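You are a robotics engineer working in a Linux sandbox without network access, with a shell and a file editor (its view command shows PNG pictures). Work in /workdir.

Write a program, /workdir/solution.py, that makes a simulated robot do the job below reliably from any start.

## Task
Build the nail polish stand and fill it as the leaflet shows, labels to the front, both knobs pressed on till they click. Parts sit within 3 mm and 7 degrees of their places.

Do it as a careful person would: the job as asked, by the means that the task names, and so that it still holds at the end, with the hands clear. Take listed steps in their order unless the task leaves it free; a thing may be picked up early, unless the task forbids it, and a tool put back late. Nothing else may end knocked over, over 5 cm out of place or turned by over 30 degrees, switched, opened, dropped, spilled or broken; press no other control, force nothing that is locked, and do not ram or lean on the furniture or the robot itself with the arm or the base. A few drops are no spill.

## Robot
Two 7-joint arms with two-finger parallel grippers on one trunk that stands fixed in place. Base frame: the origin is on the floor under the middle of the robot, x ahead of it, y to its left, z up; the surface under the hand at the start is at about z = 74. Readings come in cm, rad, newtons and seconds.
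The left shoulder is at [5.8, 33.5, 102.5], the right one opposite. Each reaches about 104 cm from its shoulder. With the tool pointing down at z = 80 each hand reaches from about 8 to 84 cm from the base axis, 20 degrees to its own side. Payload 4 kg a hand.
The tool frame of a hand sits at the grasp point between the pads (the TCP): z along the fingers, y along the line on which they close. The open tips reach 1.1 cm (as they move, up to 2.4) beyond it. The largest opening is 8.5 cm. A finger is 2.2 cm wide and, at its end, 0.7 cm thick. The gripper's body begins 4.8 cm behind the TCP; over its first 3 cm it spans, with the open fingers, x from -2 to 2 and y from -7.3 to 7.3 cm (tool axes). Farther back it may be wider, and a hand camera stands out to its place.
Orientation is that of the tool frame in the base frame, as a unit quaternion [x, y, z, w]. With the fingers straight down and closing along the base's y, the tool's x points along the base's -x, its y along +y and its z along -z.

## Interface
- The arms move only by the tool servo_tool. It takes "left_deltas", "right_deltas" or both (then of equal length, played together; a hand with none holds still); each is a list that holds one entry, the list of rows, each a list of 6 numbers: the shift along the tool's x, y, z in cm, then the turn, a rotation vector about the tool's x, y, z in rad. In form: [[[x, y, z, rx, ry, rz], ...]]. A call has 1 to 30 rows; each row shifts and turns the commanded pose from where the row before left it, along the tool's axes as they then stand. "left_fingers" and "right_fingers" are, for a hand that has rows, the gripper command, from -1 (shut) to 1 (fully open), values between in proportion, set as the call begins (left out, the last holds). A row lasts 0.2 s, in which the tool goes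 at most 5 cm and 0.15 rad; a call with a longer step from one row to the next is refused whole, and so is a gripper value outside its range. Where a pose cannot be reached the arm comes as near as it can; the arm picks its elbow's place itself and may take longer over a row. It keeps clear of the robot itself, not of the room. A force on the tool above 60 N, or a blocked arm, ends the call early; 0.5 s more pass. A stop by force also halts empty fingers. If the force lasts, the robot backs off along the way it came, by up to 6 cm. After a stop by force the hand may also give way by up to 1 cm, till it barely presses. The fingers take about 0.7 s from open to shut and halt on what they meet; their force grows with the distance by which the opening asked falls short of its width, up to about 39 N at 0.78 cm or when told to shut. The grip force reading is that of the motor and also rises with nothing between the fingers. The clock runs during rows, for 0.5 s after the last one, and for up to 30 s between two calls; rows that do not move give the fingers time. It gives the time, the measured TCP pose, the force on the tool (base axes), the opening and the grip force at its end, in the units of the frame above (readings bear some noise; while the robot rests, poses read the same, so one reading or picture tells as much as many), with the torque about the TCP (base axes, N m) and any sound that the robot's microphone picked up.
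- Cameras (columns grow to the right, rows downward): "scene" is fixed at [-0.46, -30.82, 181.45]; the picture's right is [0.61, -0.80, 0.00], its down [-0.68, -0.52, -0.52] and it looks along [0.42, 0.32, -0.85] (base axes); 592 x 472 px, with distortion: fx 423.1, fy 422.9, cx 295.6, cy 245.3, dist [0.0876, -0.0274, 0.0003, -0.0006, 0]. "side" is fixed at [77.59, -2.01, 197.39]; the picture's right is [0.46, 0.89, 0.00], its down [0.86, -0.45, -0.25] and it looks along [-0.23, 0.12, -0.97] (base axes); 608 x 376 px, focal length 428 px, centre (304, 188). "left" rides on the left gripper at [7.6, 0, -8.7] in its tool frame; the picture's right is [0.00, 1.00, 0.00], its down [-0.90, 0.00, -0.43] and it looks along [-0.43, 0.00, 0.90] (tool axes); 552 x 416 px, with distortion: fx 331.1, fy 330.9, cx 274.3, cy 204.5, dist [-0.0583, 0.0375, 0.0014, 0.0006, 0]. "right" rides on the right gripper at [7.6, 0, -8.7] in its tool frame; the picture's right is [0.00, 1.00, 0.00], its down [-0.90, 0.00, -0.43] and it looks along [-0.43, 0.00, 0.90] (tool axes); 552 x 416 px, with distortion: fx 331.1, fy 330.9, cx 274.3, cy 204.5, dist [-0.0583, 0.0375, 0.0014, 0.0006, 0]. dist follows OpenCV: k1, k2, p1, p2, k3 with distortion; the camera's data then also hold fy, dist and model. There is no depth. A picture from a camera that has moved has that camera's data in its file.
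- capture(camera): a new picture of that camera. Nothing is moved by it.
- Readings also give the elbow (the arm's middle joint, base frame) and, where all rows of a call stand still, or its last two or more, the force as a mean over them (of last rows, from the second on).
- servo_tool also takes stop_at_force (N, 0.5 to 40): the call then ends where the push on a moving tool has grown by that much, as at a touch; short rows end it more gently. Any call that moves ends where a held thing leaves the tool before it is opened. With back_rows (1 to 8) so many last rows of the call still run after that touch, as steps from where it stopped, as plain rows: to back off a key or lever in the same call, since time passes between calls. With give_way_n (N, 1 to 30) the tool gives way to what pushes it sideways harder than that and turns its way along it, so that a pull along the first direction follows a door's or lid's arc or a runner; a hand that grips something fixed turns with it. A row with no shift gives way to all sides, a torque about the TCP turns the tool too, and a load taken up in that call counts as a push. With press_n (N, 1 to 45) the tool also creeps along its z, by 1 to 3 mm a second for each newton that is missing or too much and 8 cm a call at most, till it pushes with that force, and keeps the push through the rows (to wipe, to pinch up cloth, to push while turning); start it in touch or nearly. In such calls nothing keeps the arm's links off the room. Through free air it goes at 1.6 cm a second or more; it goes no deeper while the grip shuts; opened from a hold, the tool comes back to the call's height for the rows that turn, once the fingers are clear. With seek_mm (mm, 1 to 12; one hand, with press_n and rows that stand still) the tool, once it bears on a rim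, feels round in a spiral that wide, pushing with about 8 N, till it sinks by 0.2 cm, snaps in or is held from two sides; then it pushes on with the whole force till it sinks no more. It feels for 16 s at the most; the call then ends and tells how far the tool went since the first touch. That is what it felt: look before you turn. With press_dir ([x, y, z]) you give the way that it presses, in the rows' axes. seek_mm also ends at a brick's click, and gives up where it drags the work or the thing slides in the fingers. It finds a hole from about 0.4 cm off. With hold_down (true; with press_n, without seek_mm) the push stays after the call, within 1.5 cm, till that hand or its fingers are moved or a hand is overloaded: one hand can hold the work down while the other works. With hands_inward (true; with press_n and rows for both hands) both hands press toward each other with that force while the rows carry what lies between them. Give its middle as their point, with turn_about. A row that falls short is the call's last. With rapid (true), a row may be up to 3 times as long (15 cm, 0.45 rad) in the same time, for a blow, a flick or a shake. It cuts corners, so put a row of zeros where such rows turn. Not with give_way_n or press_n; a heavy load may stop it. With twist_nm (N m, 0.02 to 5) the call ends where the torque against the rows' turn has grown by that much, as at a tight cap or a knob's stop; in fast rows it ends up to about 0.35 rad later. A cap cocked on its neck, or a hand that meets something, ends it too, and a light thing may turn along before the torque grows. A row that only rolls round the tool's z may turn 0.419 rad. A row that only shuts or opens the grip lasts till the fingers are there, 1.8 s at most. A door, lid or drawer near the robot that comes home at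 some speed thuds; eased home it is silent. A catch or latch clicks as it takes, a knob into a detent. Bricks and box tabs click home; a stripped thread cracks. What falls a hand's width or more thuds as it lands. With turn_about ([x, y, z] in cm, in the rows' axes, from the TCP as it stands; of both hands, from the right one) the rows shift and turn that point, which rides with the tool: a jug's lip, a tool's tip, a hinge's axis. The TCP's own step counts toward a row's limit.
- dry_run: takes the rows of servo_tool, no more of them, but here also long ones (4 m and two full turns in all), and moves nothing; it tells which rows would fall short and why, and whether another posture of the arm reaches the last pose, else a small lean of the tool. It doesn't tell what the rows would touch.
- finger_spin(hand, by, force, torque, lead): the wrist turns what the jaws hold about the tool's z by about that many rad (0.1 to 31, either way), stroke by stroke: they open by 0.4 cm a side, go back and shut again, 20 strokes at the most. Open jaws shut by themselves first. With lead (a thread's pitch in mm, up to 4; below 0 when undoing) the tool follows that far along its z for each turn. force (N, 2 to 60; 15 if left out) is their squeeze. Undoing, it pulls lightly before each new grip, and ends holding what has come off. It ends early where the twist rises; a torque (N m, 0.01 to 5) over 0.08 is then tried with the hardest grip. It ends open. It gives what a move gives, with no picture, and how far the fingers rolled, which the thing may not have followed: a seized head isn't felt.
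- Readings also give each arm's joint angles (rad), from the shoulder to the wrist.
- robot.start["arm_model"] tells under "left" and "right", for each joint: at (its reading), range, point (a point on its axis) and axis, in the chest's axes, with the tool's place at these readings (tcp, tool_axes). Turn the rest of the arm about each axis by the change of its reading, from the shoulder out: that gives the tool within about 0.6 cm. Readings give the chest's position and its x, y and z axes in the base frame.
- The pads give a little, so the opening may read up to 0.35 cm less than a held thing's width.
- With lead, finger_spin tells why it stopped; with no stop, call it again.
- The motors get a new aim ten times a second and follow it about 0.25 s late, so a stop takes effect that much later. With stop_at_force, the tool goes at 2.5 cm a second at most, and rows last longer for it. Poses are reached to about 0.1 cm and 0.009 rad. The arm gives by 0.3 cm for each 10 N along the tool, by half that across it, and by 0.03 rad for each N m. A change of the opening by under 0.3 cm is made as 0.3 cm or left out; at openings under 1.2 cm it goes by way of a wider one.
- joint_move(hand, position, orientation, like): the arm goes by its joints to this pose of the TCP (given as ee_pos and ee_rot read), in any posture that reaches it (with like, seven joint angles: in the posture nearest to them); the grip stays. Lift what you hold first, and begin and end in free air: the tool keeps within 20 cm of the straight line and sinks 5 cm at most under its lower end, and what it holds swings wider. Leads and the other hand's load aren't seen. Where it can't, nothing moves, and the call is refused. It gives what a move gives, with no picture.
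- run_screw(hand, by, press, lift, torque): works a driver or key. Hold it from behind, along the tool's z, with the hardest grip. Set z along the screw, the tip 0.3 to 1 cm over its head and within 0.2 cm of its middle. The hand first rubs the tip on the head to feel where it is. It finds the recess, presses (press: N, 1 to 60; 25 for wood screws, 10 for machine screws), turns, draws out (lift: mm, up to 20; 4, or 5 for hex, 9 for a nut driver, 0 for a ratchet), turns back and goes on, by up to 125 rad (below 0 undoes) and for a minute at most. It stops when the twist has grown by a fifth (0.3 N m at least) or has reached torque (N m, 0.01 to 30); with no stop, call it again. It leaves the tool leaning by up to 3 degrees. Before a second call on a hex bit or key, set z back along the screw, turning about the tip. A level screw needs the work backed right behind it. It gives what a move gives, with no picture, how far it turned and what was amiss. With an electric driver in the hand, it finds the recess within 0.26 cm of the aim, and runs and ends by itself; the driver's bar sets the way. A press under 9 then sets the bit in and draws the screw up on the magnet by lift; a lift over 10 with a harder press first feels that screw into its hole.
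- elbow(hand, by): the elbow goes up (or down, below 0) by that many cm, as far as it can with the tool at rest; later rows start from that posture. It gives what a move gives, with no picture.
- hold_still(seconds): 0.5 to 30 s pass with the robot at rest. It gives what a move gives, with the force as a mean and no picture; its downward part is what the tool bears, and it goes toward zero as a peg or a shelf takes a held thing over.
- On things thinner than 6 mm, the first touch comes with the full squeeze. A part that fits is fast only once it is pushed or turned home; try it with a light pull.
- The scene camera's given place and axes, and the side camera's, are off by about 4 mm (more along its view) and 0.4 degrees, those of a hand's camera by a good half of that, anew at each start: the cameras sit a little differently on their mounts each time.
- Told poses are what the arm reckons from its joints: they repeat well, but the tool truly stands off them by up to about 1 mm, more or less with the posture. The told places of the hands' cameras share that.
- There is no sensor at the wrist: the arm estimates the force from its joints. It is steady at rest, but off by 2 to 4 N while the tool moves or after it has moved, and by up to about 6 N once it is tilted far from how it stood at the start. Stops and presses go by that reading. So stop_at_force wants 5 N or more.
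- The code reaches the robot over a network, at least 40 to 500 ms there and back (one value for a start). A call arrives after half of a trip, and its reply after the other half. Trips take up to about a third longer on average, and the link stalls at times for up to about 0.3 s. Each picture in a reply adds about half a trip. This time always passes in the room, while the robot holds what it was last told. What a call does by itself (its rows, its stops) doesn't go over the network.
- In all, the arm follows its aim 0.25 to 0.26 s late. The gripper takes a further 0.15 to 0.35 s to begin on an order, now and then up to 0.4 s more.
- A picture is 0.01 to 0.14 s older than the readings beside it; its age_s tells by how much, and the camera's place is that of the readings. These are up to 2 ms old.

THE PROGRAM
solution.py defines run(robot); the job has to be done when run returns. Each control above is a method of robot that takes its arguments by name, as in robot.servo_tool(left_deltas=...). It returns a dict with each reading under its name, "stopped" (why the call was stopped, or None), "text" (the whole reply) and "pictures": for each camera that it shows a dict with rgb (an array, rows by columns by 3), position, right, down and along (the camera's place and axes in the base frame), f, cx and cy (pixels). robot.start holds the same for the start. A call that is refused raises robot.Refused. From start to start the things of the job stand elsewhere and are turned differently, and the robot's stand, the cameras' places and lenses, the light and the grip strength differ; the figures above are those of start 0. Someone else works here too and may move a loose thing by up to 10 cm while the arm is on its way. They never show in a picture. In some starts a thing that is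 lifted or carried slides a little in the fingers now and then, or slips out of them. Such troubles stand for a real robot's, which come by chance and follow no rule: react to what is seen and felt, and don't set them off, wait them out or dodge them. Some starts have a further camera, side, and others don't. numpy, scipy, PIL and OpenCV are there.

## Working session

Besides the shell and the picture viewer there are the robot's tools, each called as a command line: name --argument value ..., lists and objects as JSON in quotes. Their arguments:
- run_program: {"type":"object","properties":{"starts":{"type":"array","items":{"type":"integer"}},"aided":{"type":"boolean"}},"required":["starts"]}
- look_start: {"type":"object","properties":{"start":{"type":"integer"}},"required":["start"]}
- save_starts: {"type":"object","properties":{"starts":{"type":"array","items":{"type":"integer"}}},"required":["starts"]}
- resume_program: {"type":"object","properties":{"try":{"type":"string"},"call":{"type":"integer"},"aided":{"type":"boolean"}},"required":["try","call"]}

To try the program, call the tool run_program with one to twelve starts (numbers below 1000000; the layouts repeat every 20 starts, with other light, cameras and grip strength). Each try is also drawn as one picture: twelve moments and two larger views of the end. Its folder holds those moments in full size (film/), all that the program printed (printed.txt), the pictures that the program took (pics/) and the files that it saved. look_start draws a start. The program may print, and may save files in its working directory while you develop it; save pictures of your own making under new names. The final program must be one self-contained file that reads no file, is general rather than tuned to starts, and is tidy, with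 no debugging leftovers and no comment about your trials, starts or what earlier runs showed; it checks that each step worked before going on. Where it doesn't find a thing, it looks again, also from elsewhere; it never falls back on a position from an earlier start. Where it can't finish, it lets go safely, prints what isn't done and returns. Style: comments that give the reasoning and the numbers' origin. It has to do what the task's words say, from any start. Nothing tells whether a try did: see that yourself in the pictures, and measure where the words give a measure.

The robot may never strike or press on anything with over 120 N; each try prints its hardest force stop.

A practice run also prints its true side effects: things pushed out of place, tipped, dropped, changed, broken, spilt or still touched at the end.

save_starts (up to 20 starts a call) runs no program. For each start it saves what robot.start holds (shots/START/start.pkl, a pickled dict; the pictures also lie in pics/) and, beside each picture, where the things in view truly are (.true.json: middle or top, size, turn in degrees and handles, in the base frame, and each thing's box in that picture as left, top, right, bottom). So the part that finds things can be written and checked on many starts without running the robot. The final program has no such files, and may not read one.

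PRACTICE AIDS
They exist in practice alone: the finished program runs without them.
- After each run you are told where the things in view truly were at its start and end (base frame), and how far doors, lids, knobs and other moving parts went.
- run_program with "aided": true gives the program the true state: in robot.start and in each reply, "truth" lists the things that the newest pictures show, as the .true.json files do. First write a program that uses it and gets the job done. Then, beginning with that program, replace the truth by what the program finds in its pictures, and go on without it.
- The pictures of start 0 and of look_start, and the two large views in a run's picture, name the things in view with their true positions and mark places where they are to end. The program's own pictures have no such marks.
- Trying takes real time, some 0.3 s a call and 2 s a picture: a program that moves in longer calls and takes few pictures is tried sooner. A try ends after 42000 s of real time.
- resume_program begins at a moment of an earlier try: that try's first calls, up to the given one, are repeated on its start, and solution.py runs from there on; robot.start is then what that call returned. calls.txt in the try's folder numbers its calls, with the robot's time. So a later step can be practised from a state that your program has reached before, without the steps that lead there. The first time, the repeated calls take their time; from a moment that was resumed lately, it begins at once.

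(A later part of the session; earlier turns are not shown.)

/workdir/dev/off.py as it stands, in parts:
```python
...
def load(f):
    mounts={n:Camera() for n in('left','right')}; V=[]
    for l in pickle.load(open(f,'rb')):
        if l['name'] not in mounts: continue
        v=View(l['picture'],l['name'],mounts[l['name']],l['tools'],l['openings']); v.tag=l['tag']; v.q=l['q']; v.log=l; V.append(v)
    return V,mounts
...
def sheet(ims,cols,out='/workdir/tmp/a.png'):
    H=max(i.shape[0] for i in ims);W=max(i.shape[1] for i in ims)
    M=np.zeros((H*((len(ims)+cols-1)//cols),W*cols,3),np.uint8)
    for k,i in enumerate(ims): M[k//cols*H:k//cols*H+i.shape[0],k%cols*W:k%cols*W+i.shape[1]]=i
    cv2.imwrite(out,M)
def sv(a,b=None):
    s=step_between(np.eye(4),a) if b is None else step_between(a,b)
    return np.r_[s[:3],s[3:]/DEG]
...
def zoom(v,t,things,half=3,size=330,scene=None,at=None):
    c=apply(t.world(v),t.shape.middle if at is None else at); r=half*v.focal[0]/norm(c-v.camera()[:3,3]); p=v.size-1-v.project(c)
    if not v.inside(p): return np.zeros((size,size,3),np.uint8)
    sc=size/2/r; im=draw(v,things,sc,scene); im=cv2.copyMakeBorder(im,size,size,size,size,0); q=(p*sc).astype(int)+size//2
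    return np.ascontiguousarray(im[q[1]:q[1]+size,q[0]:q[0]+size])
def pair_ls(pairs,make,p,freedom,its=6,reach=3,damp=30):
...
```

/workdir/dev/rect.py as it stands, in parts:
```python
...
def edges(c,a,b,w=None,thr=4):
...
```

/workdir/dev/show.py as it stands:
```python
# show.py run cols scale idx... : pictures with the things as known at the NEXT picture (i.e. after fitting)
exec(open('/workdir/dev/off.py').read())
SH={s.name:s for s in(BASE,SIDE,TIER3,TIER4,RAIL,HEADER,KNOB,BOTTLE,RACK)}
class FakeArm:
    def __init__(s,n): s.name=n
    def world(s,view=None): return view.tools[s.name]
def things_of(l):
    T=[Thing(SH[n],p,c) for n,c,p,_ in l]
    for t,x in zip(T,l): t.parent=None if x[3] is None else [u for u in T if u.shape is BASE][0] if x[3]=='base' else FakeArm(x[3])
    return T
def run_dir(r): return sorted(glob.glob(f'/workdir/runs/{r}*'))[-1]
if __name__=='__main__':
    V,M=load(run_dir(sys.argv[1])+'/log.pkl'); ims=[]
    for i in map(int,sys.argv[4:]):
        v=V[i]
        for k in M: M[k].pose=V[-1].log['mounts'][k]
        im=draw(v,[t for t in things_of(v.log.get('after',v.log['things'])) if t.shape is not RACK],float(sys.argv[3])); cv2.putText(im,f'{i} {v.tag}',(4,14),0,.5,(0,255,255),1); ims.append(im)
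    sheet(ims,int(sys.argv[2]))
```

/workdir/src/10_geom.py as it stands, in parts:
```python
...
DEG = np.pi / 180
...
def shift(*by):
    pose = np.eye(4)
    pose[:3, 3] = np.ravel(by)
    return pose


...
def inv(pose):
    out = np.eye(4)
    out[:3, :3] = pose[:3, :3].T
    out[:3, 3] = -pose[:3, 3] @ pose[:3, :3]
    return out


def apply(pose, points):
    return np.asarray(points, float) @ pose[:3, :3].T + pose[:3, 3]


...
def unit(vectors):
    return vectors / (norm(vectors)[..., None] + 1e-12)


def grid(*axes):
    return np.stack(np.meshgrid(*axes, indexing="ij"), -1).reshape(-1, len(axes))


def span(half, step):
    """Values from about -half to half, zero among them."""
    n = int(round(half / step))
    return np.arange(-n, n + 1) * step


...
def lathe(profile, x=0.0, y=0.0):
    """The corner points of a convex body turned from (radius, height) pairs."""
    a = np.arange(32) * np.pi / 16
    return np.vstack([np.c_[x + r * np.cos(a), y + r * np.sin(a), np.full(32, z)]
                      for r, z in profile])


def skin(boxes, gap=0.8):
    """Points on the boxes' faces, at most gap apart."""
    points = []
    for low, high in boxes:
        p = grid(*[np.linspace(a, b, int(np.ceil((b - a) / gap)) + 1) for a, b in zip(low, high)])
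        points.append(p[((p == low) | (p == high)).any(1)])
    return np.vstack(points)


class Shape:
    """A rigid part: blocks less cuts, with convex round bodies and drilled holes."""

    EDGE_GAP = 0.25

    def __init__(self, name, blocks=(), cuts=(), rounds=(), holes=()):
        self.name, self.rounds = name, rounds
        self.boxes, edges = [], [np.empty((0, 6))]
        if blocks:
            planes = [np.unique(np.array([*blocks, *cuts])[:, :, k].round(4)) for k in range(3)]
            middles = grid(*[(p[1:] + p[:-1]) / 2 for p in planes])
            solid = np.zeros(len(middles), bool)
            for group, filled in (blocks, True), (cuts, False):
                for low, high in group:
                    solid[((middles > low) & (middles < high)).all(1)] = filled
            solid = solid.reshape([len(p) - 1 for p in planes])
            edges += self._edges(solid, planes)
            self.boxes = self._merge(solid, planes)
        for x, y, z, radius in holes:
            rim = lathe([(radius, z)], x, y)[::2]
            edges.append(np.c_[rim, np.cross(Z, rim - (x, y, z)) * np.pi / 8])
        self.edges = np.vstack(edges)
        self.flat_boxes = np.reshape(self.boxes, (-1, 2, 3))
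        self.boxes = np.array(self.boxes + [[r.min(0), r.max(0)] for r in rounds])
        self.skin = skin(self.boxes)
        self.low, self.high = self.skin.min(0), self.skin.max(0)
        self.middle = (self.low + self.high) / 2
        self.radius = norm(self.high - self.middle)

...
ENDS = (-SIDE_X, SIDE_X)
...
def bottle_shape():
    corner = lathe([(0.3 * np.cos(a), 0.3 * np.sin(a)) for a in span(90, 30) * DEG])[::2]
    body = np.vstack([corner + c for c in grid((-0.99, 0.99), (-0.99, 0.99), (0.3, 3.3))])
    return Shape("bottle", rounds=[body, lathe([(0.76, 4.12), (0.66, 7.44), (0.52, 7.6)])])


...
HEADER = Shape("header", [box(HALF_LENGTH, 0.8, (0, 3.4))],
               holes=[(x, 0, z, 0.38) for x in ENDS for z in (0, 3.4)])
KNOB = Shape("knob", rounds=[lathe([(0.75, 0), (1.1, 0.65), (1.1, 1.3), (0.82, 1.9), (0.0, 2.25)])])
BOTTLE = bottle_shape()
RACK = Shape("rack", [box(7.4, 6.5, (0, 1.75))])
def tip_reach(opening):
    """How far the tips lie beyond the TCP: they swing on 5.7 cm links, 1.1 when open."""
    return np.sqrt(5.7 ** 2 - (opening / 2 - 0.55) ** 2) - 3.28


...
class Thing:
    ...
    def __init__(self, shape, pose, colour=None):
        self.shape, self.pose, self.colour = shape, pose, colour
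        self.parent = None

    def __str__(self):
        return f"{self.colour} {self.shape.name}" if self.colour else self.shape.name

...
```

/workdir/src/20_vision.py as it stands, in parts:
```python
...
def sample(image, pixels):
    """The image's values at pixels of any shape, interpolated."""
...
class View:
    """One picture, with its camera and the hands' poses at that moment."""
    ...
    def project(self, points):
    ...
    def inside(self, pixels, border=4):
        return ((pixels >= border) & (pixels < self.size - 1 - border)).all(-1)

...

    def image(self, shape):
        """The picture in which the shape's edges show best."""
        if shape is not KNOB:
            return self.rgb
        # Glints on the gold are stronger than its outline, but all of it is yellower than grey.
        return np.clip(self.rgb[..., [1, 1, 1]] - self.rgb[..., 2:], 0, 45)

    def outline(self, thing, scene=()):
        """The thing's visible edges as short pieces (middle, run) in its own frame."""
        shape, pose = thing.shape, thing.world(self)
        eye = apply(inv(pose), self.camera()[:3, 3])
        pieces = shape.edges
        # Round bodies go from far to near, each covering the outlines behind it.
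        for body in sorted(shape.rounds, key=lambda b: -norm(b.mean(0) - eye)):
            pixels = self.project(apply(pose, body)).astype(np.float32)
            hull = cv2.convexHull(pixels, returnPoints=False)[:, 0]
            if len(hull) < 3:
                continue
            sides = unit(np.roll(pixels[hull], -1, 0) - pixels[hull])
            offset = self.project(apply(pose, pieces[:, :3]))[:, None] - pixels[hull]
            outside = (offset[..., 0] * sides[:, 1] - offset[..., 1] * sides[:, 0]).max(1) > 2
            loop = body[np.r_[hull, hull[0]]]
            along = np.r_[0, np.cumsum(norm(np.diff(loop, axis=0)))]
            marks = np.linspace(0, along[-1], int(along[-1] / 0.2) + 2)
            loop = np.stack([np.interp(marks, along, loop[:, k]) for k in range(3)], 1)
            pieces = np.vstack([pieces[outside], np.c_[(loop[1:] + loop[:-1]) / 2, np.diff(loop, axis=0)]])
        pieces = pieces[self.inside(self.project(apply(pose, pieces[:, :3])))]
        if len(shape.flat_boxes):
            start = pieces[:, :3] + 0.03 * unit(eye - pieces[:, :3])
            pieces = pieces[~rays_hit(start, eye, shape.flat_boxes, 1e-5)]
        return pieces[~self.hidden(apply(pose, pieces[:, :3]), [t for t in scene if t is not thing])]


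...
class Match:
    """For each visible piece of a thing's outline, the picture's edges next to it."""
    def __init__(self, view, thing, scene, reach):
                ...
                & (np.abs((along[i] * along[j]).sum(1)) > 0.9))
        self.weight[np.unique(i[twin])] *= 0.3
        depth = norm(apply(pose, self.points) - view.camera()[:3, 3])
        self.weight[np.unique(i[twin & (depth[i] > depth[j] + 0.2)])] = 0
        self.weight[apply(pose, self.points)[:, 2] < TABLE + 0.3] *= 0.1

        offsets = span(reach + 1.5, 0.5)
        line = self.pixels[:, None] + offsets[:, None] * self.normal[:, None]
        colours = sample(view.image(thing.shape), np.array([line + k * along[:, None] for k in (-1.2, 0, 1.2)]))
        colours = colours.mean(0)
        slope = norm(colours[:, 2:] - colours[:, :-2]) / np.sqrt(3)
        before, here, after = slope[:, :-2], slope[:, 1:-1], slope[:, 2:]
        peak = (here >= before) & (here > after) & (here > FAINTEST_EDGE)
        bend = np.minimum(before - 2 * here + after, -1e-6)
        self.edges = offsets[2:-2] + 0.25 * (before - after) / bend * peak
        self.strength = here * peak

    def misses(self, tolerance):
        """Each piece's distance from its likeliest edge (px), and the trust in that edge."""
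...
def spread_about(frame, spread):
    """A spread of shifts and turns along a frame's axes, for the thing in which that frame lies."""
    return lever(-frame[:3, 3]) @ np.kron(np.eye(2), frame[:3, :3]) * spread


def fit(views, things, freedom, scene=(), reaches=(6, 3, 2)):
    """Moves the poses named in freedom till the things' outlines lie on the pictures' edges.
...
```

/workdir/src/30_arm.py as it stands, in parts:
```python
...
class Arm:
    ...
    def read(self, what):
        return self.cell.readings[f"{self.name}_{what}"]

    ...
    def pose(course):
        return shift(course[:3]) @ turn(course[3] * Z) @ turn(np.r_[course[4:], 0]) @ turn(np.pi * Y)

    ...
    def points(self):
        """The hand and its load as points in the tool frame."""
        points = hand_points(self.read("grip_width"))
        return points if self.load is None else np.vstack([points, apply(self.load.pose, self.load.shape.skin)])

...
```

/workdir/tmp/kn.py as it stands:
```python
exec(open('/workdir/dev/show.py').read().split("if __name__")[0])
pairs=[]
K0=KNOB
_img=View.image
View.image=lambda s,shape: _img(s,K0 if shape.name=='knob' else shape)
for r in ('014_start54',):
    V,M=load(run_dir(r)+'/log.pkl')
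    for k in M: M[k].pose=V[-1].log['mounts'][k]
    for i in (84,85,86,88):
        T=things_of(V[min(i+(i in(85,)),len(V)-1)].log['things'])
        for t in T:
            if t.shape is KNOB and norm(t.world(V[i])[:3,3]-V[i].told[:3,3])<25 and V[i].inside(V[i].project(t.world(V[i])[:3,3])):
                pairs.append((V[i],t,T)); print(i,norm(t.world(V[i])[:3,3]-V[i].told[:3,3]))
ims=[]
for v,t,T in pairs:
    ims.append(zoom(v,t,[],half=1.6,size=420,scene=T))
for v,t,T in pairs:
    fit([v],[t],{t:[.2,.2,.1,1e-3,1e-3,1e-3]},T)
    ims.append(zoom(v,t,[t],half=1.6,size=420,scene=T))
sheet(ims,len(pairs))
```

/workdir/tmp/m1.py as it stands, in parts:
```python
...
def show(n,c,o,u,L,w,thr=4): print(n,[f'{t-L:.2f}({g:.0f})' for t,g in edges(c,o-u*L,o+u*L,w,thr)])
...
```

View /workdir/tmp/a.png

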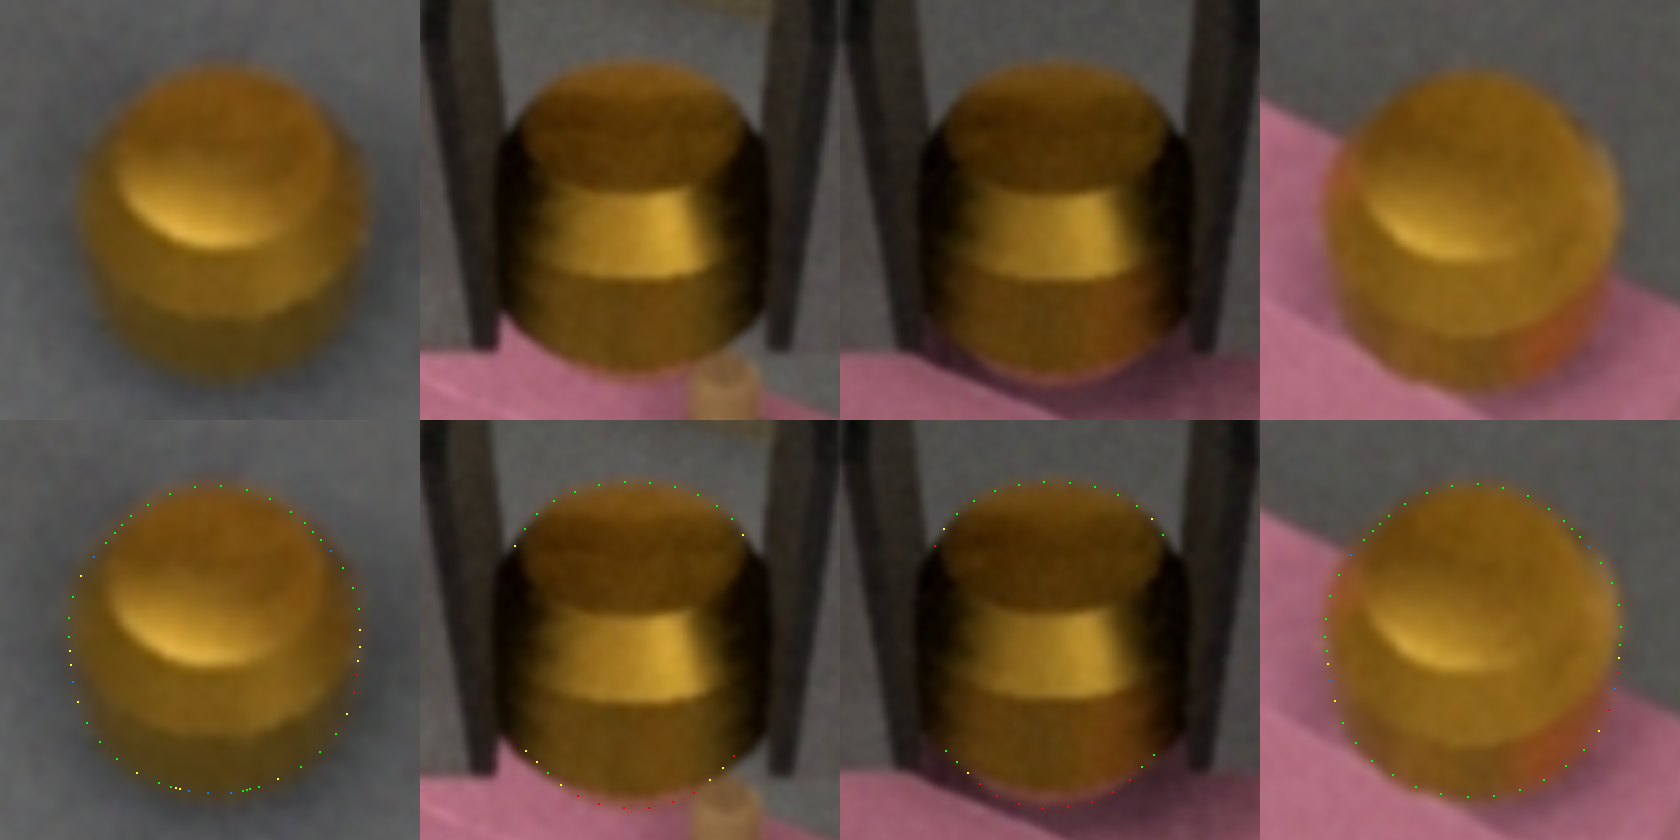

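```bash
cd /workdir && cp -r src src_014 && python3 - <<'EOF'
import re
p='src/10_geom.py'; s=open(p).read()
s=s.replace('''def skin(boxes, gap=0.8):''','''def ring(radius, z, slope, x=0.0):
    """A level circle as pieces (middle, run, normal); slope is that of the surface that bears it."""
    out = lathe([(1, 0)])[::2]
    return np.c_[radius * out + (x, 0, z), radius * np.cross(Z, out) * np.pi / 8,
                 out * np.sin(slope * DEG) + Z * np.cos(slope * DEG)]


def skin(boxes, gap=0.8):''')
s=s.replace('''    """A rigid part: blocks less cuts, with convex round bodies and drilled holes."""''','''    """A rigid part: blocks less cuts, with convex round bodies and marks on its surface."""''')
s=s.replace('''rounds=(), holes=()):
        self.name, self.rounds = name, rounds''','''rounds=(), marks=()):
        self.name, self.rounds, self.marks = name, rounds, np.reshape(marks, (-1, 9))''')
s=s.replace('''        for x, y, z, radius in holes:
            rim = lathe([(radius, z)], x, y)[::2]
            edges.append(np.c_[rim, np.cross(Z, rim - (x, y, z)) * np.pi / 8])
''','')
s=s.replace('''    return Shape("bottle", rounds=[body, lathe([(0.76, 4.12), (0.66, 7.44), (0.52, 7.6)])])''',
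'''    cap = lathe([(0.76, 4.12), (0.66, 7.44), (0.52, 7.6)])
    label = ([(x, -1.3, z, 0.2, 0, 0, *-Y) for x, z in grid(span(0.8, 0.2), (1.3, 2.97))]
             + [(x, -1.3, z, 0, 0, 0.2, *-Y) for x, z in grid((-0.95, 0.95), 2.13 + span(0.6, 0.2))])
    return Shape("bottle", rounds=[body, cap], marks=label)''')
s=s.replace('''               holes=[(x, 0, z, 0.38) for x in ENDS for z in (0, 3.4)])''','''               marks=[ring(0.38, z, slope, x) for x in ENDS for z, slope in ((0, 180), (3.4, 0))])''')
s=s.replace('''        self.parent = None

    def __str__''','''        self.parent = None
        self.marked = shape is not BOTTLE       # whether its marks are known to be where its shape has them

    def __str__''')
open(p,'w').write(s)
p='src/20_vision.py'; s=open(p).read()
s=s.replace('''        pieces = pieces[self.inside(self.project(apply(pose, pieces[:, :3])))]
''','''        if thing.marked:
            facing = (unit(eye - shape.marks[:, :3]) * shape.marks[:, 6:]).sum(1) > 0.15
            pieces = np.vstack([pieces, shape.marks[facing, :6]])
        pieces = pieces[self.inside(self.project(apply(pose, pieces[:, :3])))]
''')
open(p,'w').write(s)
EOF
cat >> tmp/kn.py <<'EOF'
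def make(p):
    z1,R,z2,rt,z3=p
    return Shape('knob',rounds=[lathe([(.6,0),(R,z1),(R,z2),(rt,z3),(0,z3+.2)])],marks=[ring(rt,z3,30),ring(R,z2,80)])
for mode in (0,1):
    if mode: View.image=lambda s,shape: s.rgb
    p=pair_ls(pairs,make,[.7,1.1,1.3,.82,1.9],[.2,.2,.02,1e-3,1e-3,1e-3],its=8,reach=2.5)
ims=[zoom(v,t,[t],half=1.6,size=420,scene=T) for v,t,T in pairs]
sheet(ims,4)
EOF
python3 tmp/kn.py
```

```text
84 19.061196227315914
85 13.621318667004097
86 13.625918973830567
88 17.683910156031892
4 [ 0.570  1.079  1.385  0.792  1.945] 0.2637430031812332
4 [ 0.497  1.080  1.405  0.795  1.911] 0.24986607877956554
```

View /workdir/tmp/a.png

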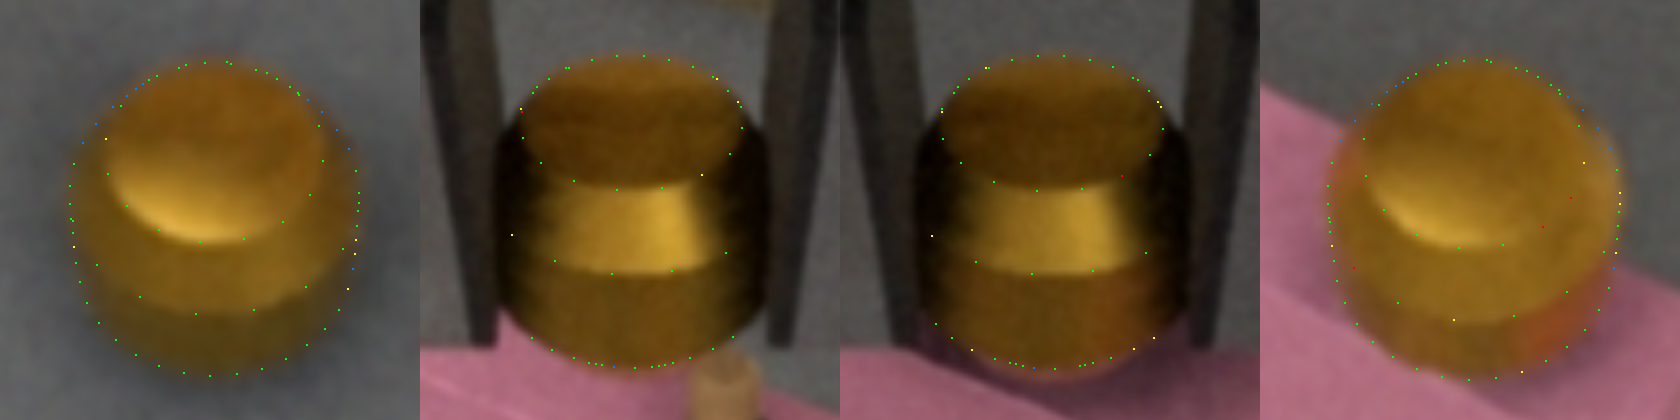

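```bash
cd /workdir && cat > tmp/kn2.py <<'EOF'
exec(open('/workdir/dev/show.py').read().split("if __name__")[0])
K0=KNOB
_img=View.image
def make(p):
    z1,R,z2,rt,z3=p
    return Shape('knob',rounds=[lathe([(.65,0),(R,z1),(R,z2),(rt,z3),(0,z3+.2)])],marks=[ring(rt,z3,30),ring(R,z2,80)])
S=make([.57,1.09,1.4,.8,1.94])
for r in ('014_start54','014_start0','014_start41','014_start42','014_start46','014_start57'):
    V,M=load(run_dir(r)+'/log.pkl')
    for k in M: M[k].pose=V[-1].log['mounts'][k]
    T=things_of(V[14].log['things'])
    big=[t for t in T if t.shape.radius>10 and t.shape is not RACK]
    fit(V[:14],big,{v.sway:[.03]*3+[.0005]*3 for v in V[:14]},T,(3,2))
    for t in [t for t in T if t.shape is KNOB]:
        t.shape=S; o=[]
        for mode in (0,1):
            View.image=(lambda s,shape: s.rgb) if mode else lambda s,shape: _img(s,K0 if shape.name=='knob' else shape)
            sh=fit(V[:14],[t],{t:[.2,.2,.3,1e-3,1e-3,1e-3]},T,(3,2,2)); o+=[np.round(sh,2),t.pose[:3,3]]
        print(r,*o,np.array([u.pose[2,3] for u in big[:5]]).mean().round(3))
    del V
EOF
python3 tmp/kn2.py
```

```text
014_start54 [ 0.430] [ 36.173  32.018  74.154] [ 0.870] [ 36.209  32.072  73.997] 73.993
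014_start54 [ 0.460] [ 41.979  13.530  74.021] [ 0.960] [ 42.010  13.504  73.999] 73.993
014_start0 [ 0.450] [ 38.597  23.470  74.029] [ 0.860] [ 38.623  23.501  73.963] 73.99
014_start0 [ 0.430] [ 38.079   6.183  74.005] [ 0.890] [ 38.151   6.232  73.965] 73.99
014_start41 [ 0.330] [ 38.386  27.486  74.017] [ 0.910] [ 38.434  27.532  73.914] 73.991
014_start41 [ 0.480] [ 29.422  15.106  73.987] [ 0.790] [ 29.439  15.112  73.913] 73.991
014_start42 [ 0.330] [ 44.153  26.143  74.037] [ 0.930] [ 44.178  26.176  73.956] 73.988
014_start42 [ 0.500] [ 39.917  36.577  73.964] [ 0.860] [ 39.965  36.596  73.918] 73.988
014_start46 [ 0.450] [ 33.001  22.228  74.046] [ 0.840] [ 33.013  22.276  73.943] 73.999
014_start46 [ 0.500] [ 33.988   0.227  74.032] [ 0.900] [ 33.998   0.247  73.969] 73.999
014_start57 [ 0.510] [ 33.111  17.368  74.080] [ 0.860] [ 33.119  17.379  73.993] 74.01
014_start57 [ 0.370] [ 39.041  29.484  74.145] [ 0.880] [ 39.126  29.527  74.011] 74.01
```

```bash
cd /workdir && python3 - <<'EOF'
p='src/10_geom.py'; s=open(p).read()
s=s.replace('''KNOB = Shape("knob", rounds=[lathe([(0.75, 0), (1.1, 0.65), (1.1, 1.3), (0.82, 1.9), (0.0, 2.25)])])''',
'''KNOB = Shape("knob", rounds=[lathe([(0.65, 0), (1.09, 0.55), (1.09, 1.37), (0.8, 1.9), (0.0, 2.1)])],
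             marks=[ring(0.8, 1.9, 30), ring(1.09, 1.37, 80), ring(0.38, 0, 180)])''')
open(p,'w').write(s)
p='src/20_vision.py'; s=open(p).read()
a=s.index('    def image(self, shape):'); b=s.index('    def outline(')
s=s[:a]+s[b:]
s=s.replace('''        colours = sample(view.image(thing.shape), np.array([line + k * along[:, None] for k in (-1.2, 0, 1.2)]))
        colours = colours.mean(0)''','''        colours = sample(view.rgb, np.array([line + k * along[:, None] for k in (-1.2, 0, 1.2)])).mean(0)''')
open(p,'w').write(s)
EOF
cat > tmp/ih.py <<'EOF'
exec(open('/workdir/dev/show.py').read().split("if __name__")[0])
ims=[]
for r in ('0','41','42','54','57'):
    V,M=load(run_dir('014_start'+r)+'/log.pkl')
    for k in M: M[k].pose=V[-1].log['mounts'][k]
    for i,v in enumerate(V):
        if v.tag!='measure' or V[i-1].tag=='measure': continue
        T=things_of(v.log['things']); t=[t for t in T if isinstance(t.parent,FakeArm)][0]; t.marked=True
        hold=t.pose; pads=shift(0,0,tip_reach(v.openings[v.name])-.6)
        sp=spread_about(inv(hold)@pads,[.3,.1,.5,.01,.05,.15 if t.shape is BOTTLE else .02])
        t0=time.time(); sh,=fit([v],[t],{t:sp},T,(10,5,3,2)); d=sv(inv(pads)@t.pose@inv(hold)@pads)
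        print(r,i,f'{str(t):16s} {sh:.2f}',d.round(2),'foot',(inv(hold)@t.pose)[:3,3].round(2),round(time.time()-t0,2))
    del V
EOF
python3 tmp/ih.py | sed 's/0 / /g;s/0\]/]/g' | cut -c1-120
```

```text
 15 side             0.98 [ 0.00 -0.03  0.08  0.02  0.64 -0.02] foot [ 0.03 -0.08 -0.05] 0.02
 21 side             0.97 [ 0.00 -0.02  0.11 -0.22  0.33 -0.09] foot [-0.01 -0.03 -0.09] 0.02
 25 three-well tier  0.95 [-0.03 -0.01  0.10 -0.72  0.01 -0.08] foot [-0.03 -0.01 -0.10] 0.02
 29 four-well tier   0.96 [ 0.06 -0.11  0.04  0.39 -0.31 -0.02] foot [-0.05 -0.12 -0.04] 0.03
 33 three-well tier  0.92 [-0.06 -0.01  0.04 -0.38 -0.24  0.07] foot [-0.07  0.00 -0.01] 0.03
 37 back rail        0.95 [ 0.00 -0.03  0.05 -0.03 -0.59 -0.07] foot [ 0.03 -0.03 -0.03] 0.02
 41 brown bottle     0.64 [-0.03  0.01  0.00  0.10  0.69  1.28] foot [ 0.00 -0.03 -0.00] 0.02
41 15 side             0.97 [-0.01  0.01  0.09  0.12  0.28 -0.01] foot [ 0.00 -0.02 -0.08] 0.02
41 19 side             0.98 [ 0.02 -0.06 -0.08 -0.07 -0.41  0.11] foot [ 0.04  0.03  0.06] 0.02
41 23 three-well tier  0.96 [ 0.02 -0.00 -0.04  0.20 -0.05  0.05] foot [ 0.02  0.01  0.04] 0.02
41 27 four-well tier   0.96 [ 0.02 -0.05 -0.02  0.34  0.10 -0.05] foot [-0.02 -0.06  0.02] 0.03
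41 31 three-well tier  0.97 [-0.02 -0.06 -0.00  0.28 -0.02  0.01] foot [ 0.02 -0.06  0.00] 0.02
41 35 back rail        0.97 [-0.00 -0.04  0.04 -0.04  0.26  0.09] foot [-0.01 -0.04 -0.05] 0.02
41 39 brown bottle     0.98 [-0.02 -0.02  0.12 -0.35  0.33  1.87] foot [-0.01 -0.01 -0.12] 0.02
41 43 grey bottle      0.9 [ 0.13  0.03 -0.08 -0.14 -0.23 -2.30] foot [-0.03 -0.12  0.08] 0.02
41 47 black bottle     0.98 [-0.04  0.08  0.06  0.70  0.17  0.34] foot [-0.01  0.01 -0.06] 0.02
42 15 side             0.95 [-0.00 -0.06 -0.05 -0.08 -0.10 -0.41] foot [ 0.08  0.01  0.04] 0.02
42 19 side             0.96 [-0.04 -0.04  0.08 -0.10  0.51 -0.04] foot [ 0.03 -0.02 -0.05] 0.02
42 23 three-well tier  0.98 [ 0.02 -0.00  0.05 -0.45 -0.20 -0.14] foot [ 0.01 -0.01 -0.04] 0.02
42 27 four-well tier   0.97 [-0.08  0.04  0.02  0.29 -0.10  0.23] foot [ 0.09  0.03 -0.01] 0.03
42 31 three-well tier  0.96 [-0.01  0.10  0.04 -0.43 -0.16  0.40] foot [-0.02 -0.10 -0.04] 0.02
42 35 back rail        0.98 [-0.00  0.00  0.09  0.00 -0.11 -0.08] foot [ 0.01  0.00 -0.09] 0.02
42 39 brown bottle     0.91 [-0.00 -0.03  0.01 -0.22  0.10  0.22] foot [ 0.01 -0.00 -0.01] 0.02
42 43 grey bottle      0.9 [ 0.04  0.02 -0.07 -0.19 -0.17 -0.27] foot [-0.03 -0.03  0.07] 0.02
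42 47 black bottle     0.95 [ 0.03 -0.05  0.01 -0.65 -0.08  0.18] foot [-0.01 -0.02 -0.01] 0.02
42 51 green bottle     0.89 [ 0.03 -0.04 -0.05 -0.44 -0.40 -0.94] foot [ 0.00  0.00  0.05] 0.02
54 15 side             0.99 [-0.04  0.02  0.04  0.29  0.23  0.26] foot [-0.00  0.01 -0.03] 0.02
54 19 side             0.98 [-0.03 -0.02  0.11  0.20  0.71 -0.09] foot [ 0.05 -0.05 -0.07] 0.02
54 23 three-well tier  0.96 [ 0.01 -0.05  0.04 -0.59 -0.01 -0.03] foot [ 0.01  0.04 -0.04] 0.02
54 27 four-well tier   0.95 [ 0.01 -0.04  0.03 -0.22  0.05  0.05] foot [ 0.01  0.04 -0.03] 0.03
54 31 three-well tier  0.9 [-0.04 -0.00  0.03 -0.42 -0.14  0.16] foot [-0.05 -0.00 -0.01] 0.03
54 35 back rail        0.98 [-0.00  0.02  0.10  0.02  0.15 -0.11] foot [-0.01  0.03 -0.10] 0.01
54 39 brown bottle     0.92 [ 0.04  0.01 -0.10  0.59 -0.24  0.89] foot [ 0.04 -0.02  0.10] 0.02
54 43 grey bottle      0.9 [ 0.09  0.01 -0.15  0.34 -0.41 -0.41] foot [ 0.02 -0.05  0.15] 0.02
54 47 black bottle     0.91 [ 0.13 -0.00 -0.07  0.58 -0.06 -0.42] foot [ 0.07 -0.12  0.07] 0.02
54 51 green bottle     0.89 [ 0.03 -0.02 -0.12 -0.09 -0.02 -3.49] foot [ 0.01 -0.03  0.12] 0.02
54 55 blue bottle      0.94 [ 0.09  0.00 -0.08 -0.49 -0.48 -1.02] foot [-0.04 -0.05  0.08] 0.02
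54 59 purple bottle    0.94 [ 0.02 -0.05 -0.06 -0.49  0.01  2.73] foot [ 0.00 -0.02  0.07] 0.02
54 63 pink bottle      0.91 [ 0.03 -0.05 -0.11 -0.35 -0.12  0.50] foot [ 0.02 -0.02  0.11] 0.02
54 67 red bottle       0.92 [-0.02  0.02 -0.03  0.19  0.12 -0.51] foot [ 0.00  0.01  0.03] 0.02
54 71 orange bottle    0.94 [ 0.04  0.04 -0.12  0.54 -0.25  0.30] foot [ 0.01 -0.02  0.12] 0.02
54 75 yellow bottle    0.93 [ 0.02  0.02 -0.10  0.44 -0.38 -0.03] foot [ 0.01  0.02  0.10] 0.02
54 79 header           0.87 [ 0.11 -0.03  0.00 -0.04  0.13  0.11] foot [-0.11 -0.03 -0.03] 0.02
54 85 knob             0.97 [-0.02 -0.03  0.03 -0.06  1.20 -0.03] foot [ 0.02  0.02 -0.02] 0.02
57 15 side             0.92 [-0.03  0.00  0.27 -0.05  0.48 -0.41] foot [ 0.02  0.01 -0.24] 0.02
57 19 side             0.9 [-0.05 -0.00  0.24  0.09  1.14 -0.40] foot [ 0.04 -0.07 -0.18] 0.02
57 23 three-well tier  0.97 [-0.02  0.02  0.02  0.14 -0.33 -0.02] foot [-0.03 -0.02 -0.01] 0.03
57 27 four-well tier   0.99 [ 0.04 -0.06  0.00  0.22 -0.03 -0.10] foot [ 0.04  0.06 -0.00] 0.03
57 31 three-well tier  0.94 [-0.00  0.02  0.01 -0.03  0.02 -0.08] foot [-0.00 -0.02 -0.01] 0.03
57 35 back rail        0.95 [ 0.00  0.07  0.06  0.07 -1.28  0.04] foot [-0.07 -0.06 -0.03] 0.02
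57 39 brown bottle     0.93 [-0.12 -0.03  0.10 -0.27  0.81  0.30] foot [ 0.00  0.05 -0.10] 0.02
57 43 grey bottle      0.92 [-0.02  0.04 -0.01  0.15 -0.10 -1.03] foot [-0.02  0.03  0.01] 0.02
57 47 black bottle     0.98 [-0.10  0.01  0.08  0.77  0.65  0.72] foot [ 0.05  0.05 -0.08] 0.02
57 51 green bottle     0.89 [ 0.05 -0.07 -0.02 -0.50 -0.14  1.80] foot [ 0.03 -0.03  0.02] 0.02
57 55 blue bottle      0.92 [ 0.02  0.04 -0.11  0.07 -0.39  1.46] foot [-0.03  0.01  0.11] 0.02
57 59 purple bottle    0.93 [-0.01  0.03 -0.02  0.11 -0.20  1.31] foot [-0.03  0.02  0.02] 0.02
57 63 pink bottle      0.92 [ 0.09  0.01 -0.14  0.44 -0.17  0.18] foot [ 0.04 -0.05  0.15] 0.02
57 67 red bottle       0.94 [ 0.04  0.01 -0.13  0.31 -0.12 -0.02] foot [ 0.02 -0.01  0.13] 0.02
57 73 orange bottle    0.88 [-0.03 -0.05  0.04 -0.72 -0.02 -0.16] foot [-0.02  0.03 -0.04] 0.02
57 77 yellow bottle    0.91 [ 0.02  0.05 -0.01 -0.44  0.20 -0.70] foot [-0.09 -0.03  0.01] 0.02
```

```bash
cd /workdir && cat > tmp/ih2.py <<'EOF'
exec(open('/workdir/dev/show.py').read().split("if __name__")[0])
ims=[]; acc={}
for r,show in (('0',[41]),('41',[47]),('42',[51]),('54',[43,63]),('57',[73])):
    V,M=load(run_dir('014_start'+r)+'/log.pkl')
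    for k in M: M[k].pose=V[-1].log['mounts'][k]
    for i,v in enumerate(V):
        if v.tag!='measure' or V[i-1].tag=='measure': continue
        T=things_of(v.log['things']); t=[t for t in T if isinstance(t.parent,FakeArm)][0]
        if t.shape is not BOTTLE: continue
        hold=t.pose; pads=shift(0,0,tip_reach(v.openings[v.name])-.6)
        if r=='0':
            t.marked=True; res=[]
            for dz in np.arange(0,2.1,.4):
                t.pose=hold@shift(0,0,-dz); sh,=fit([v],[t],{t:spread_about(inv(t.pose)@pads,[.2,.1,.3,.01,.05,.15])},T,(10,5,3,2)); print(dz,round(sh,2),sv(hold,t.pose)); res.append((sh,t.pose))
            t.pose=max(res,key=lambda x:x[0])[1]
        else:
            t.marked=i==47 and r=='41'
            fit([v],[t],{t:spread_about(inv(hold)@pads,[.1,.1,.005,.01,.05,.15])},T,(10,5,3,2)); t.marked=True
            m=Match(v,t,T,3); miss,tr=m.misses(2.); P=t.world(v)
            for name,sel,k in (('lo',np.isclose(m.points[:,2],1.3),2),('hi',np.isclose(m.points[:,2],2.97),2),('l',np.isclose(m.points[:,0],-.95),0),('r',np.isclose(m.points[:,0],.95),0)):
                g=((v.project(apply(P,m.points+.01*np.eye(3)[k]))-m.pixels)*m.normal).sum(1)/.01
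                if sel.any(): acc.setdefault(name,[]).append(np.median((miss/g)[sel]))
        if i in show: ims.append(zoom(v,t,[t],half=3.6,size=500,scene=T,at=(0,0,4.3)))
    del V
for k,a in acc.items(): print(k,np.median(a).round(3),np.std(a).round(3))
sheet(ims,3)
EOF
python3 tmp/ih2.py
```

```text
0.0 0.62 [ 0.001 -0.030  0.008 -0.652 -0.188 -1.264]
0.4 0.64 [-0.010  0.064 -0.158  1.463  0.076 -1.166]
0.8 0.87 [-0.047 -0.083 -0.826  0.040  0.731 -0.534]
1.2000000000000002 0.87 [-0.048 -0.077 -0.845 -0.013  0.724 -0.544]
1.6 0.88 [-0.060 -0.044 -0.932 -0.112  0.806 -0.604]
2.0 0.69 [-0.103  0.110 -2.149  1.165  0.558 -1.407]
lo -0.035 0.036
hi -0.051 0.026
l 0.035 0.03
r -0.034 0.025
```

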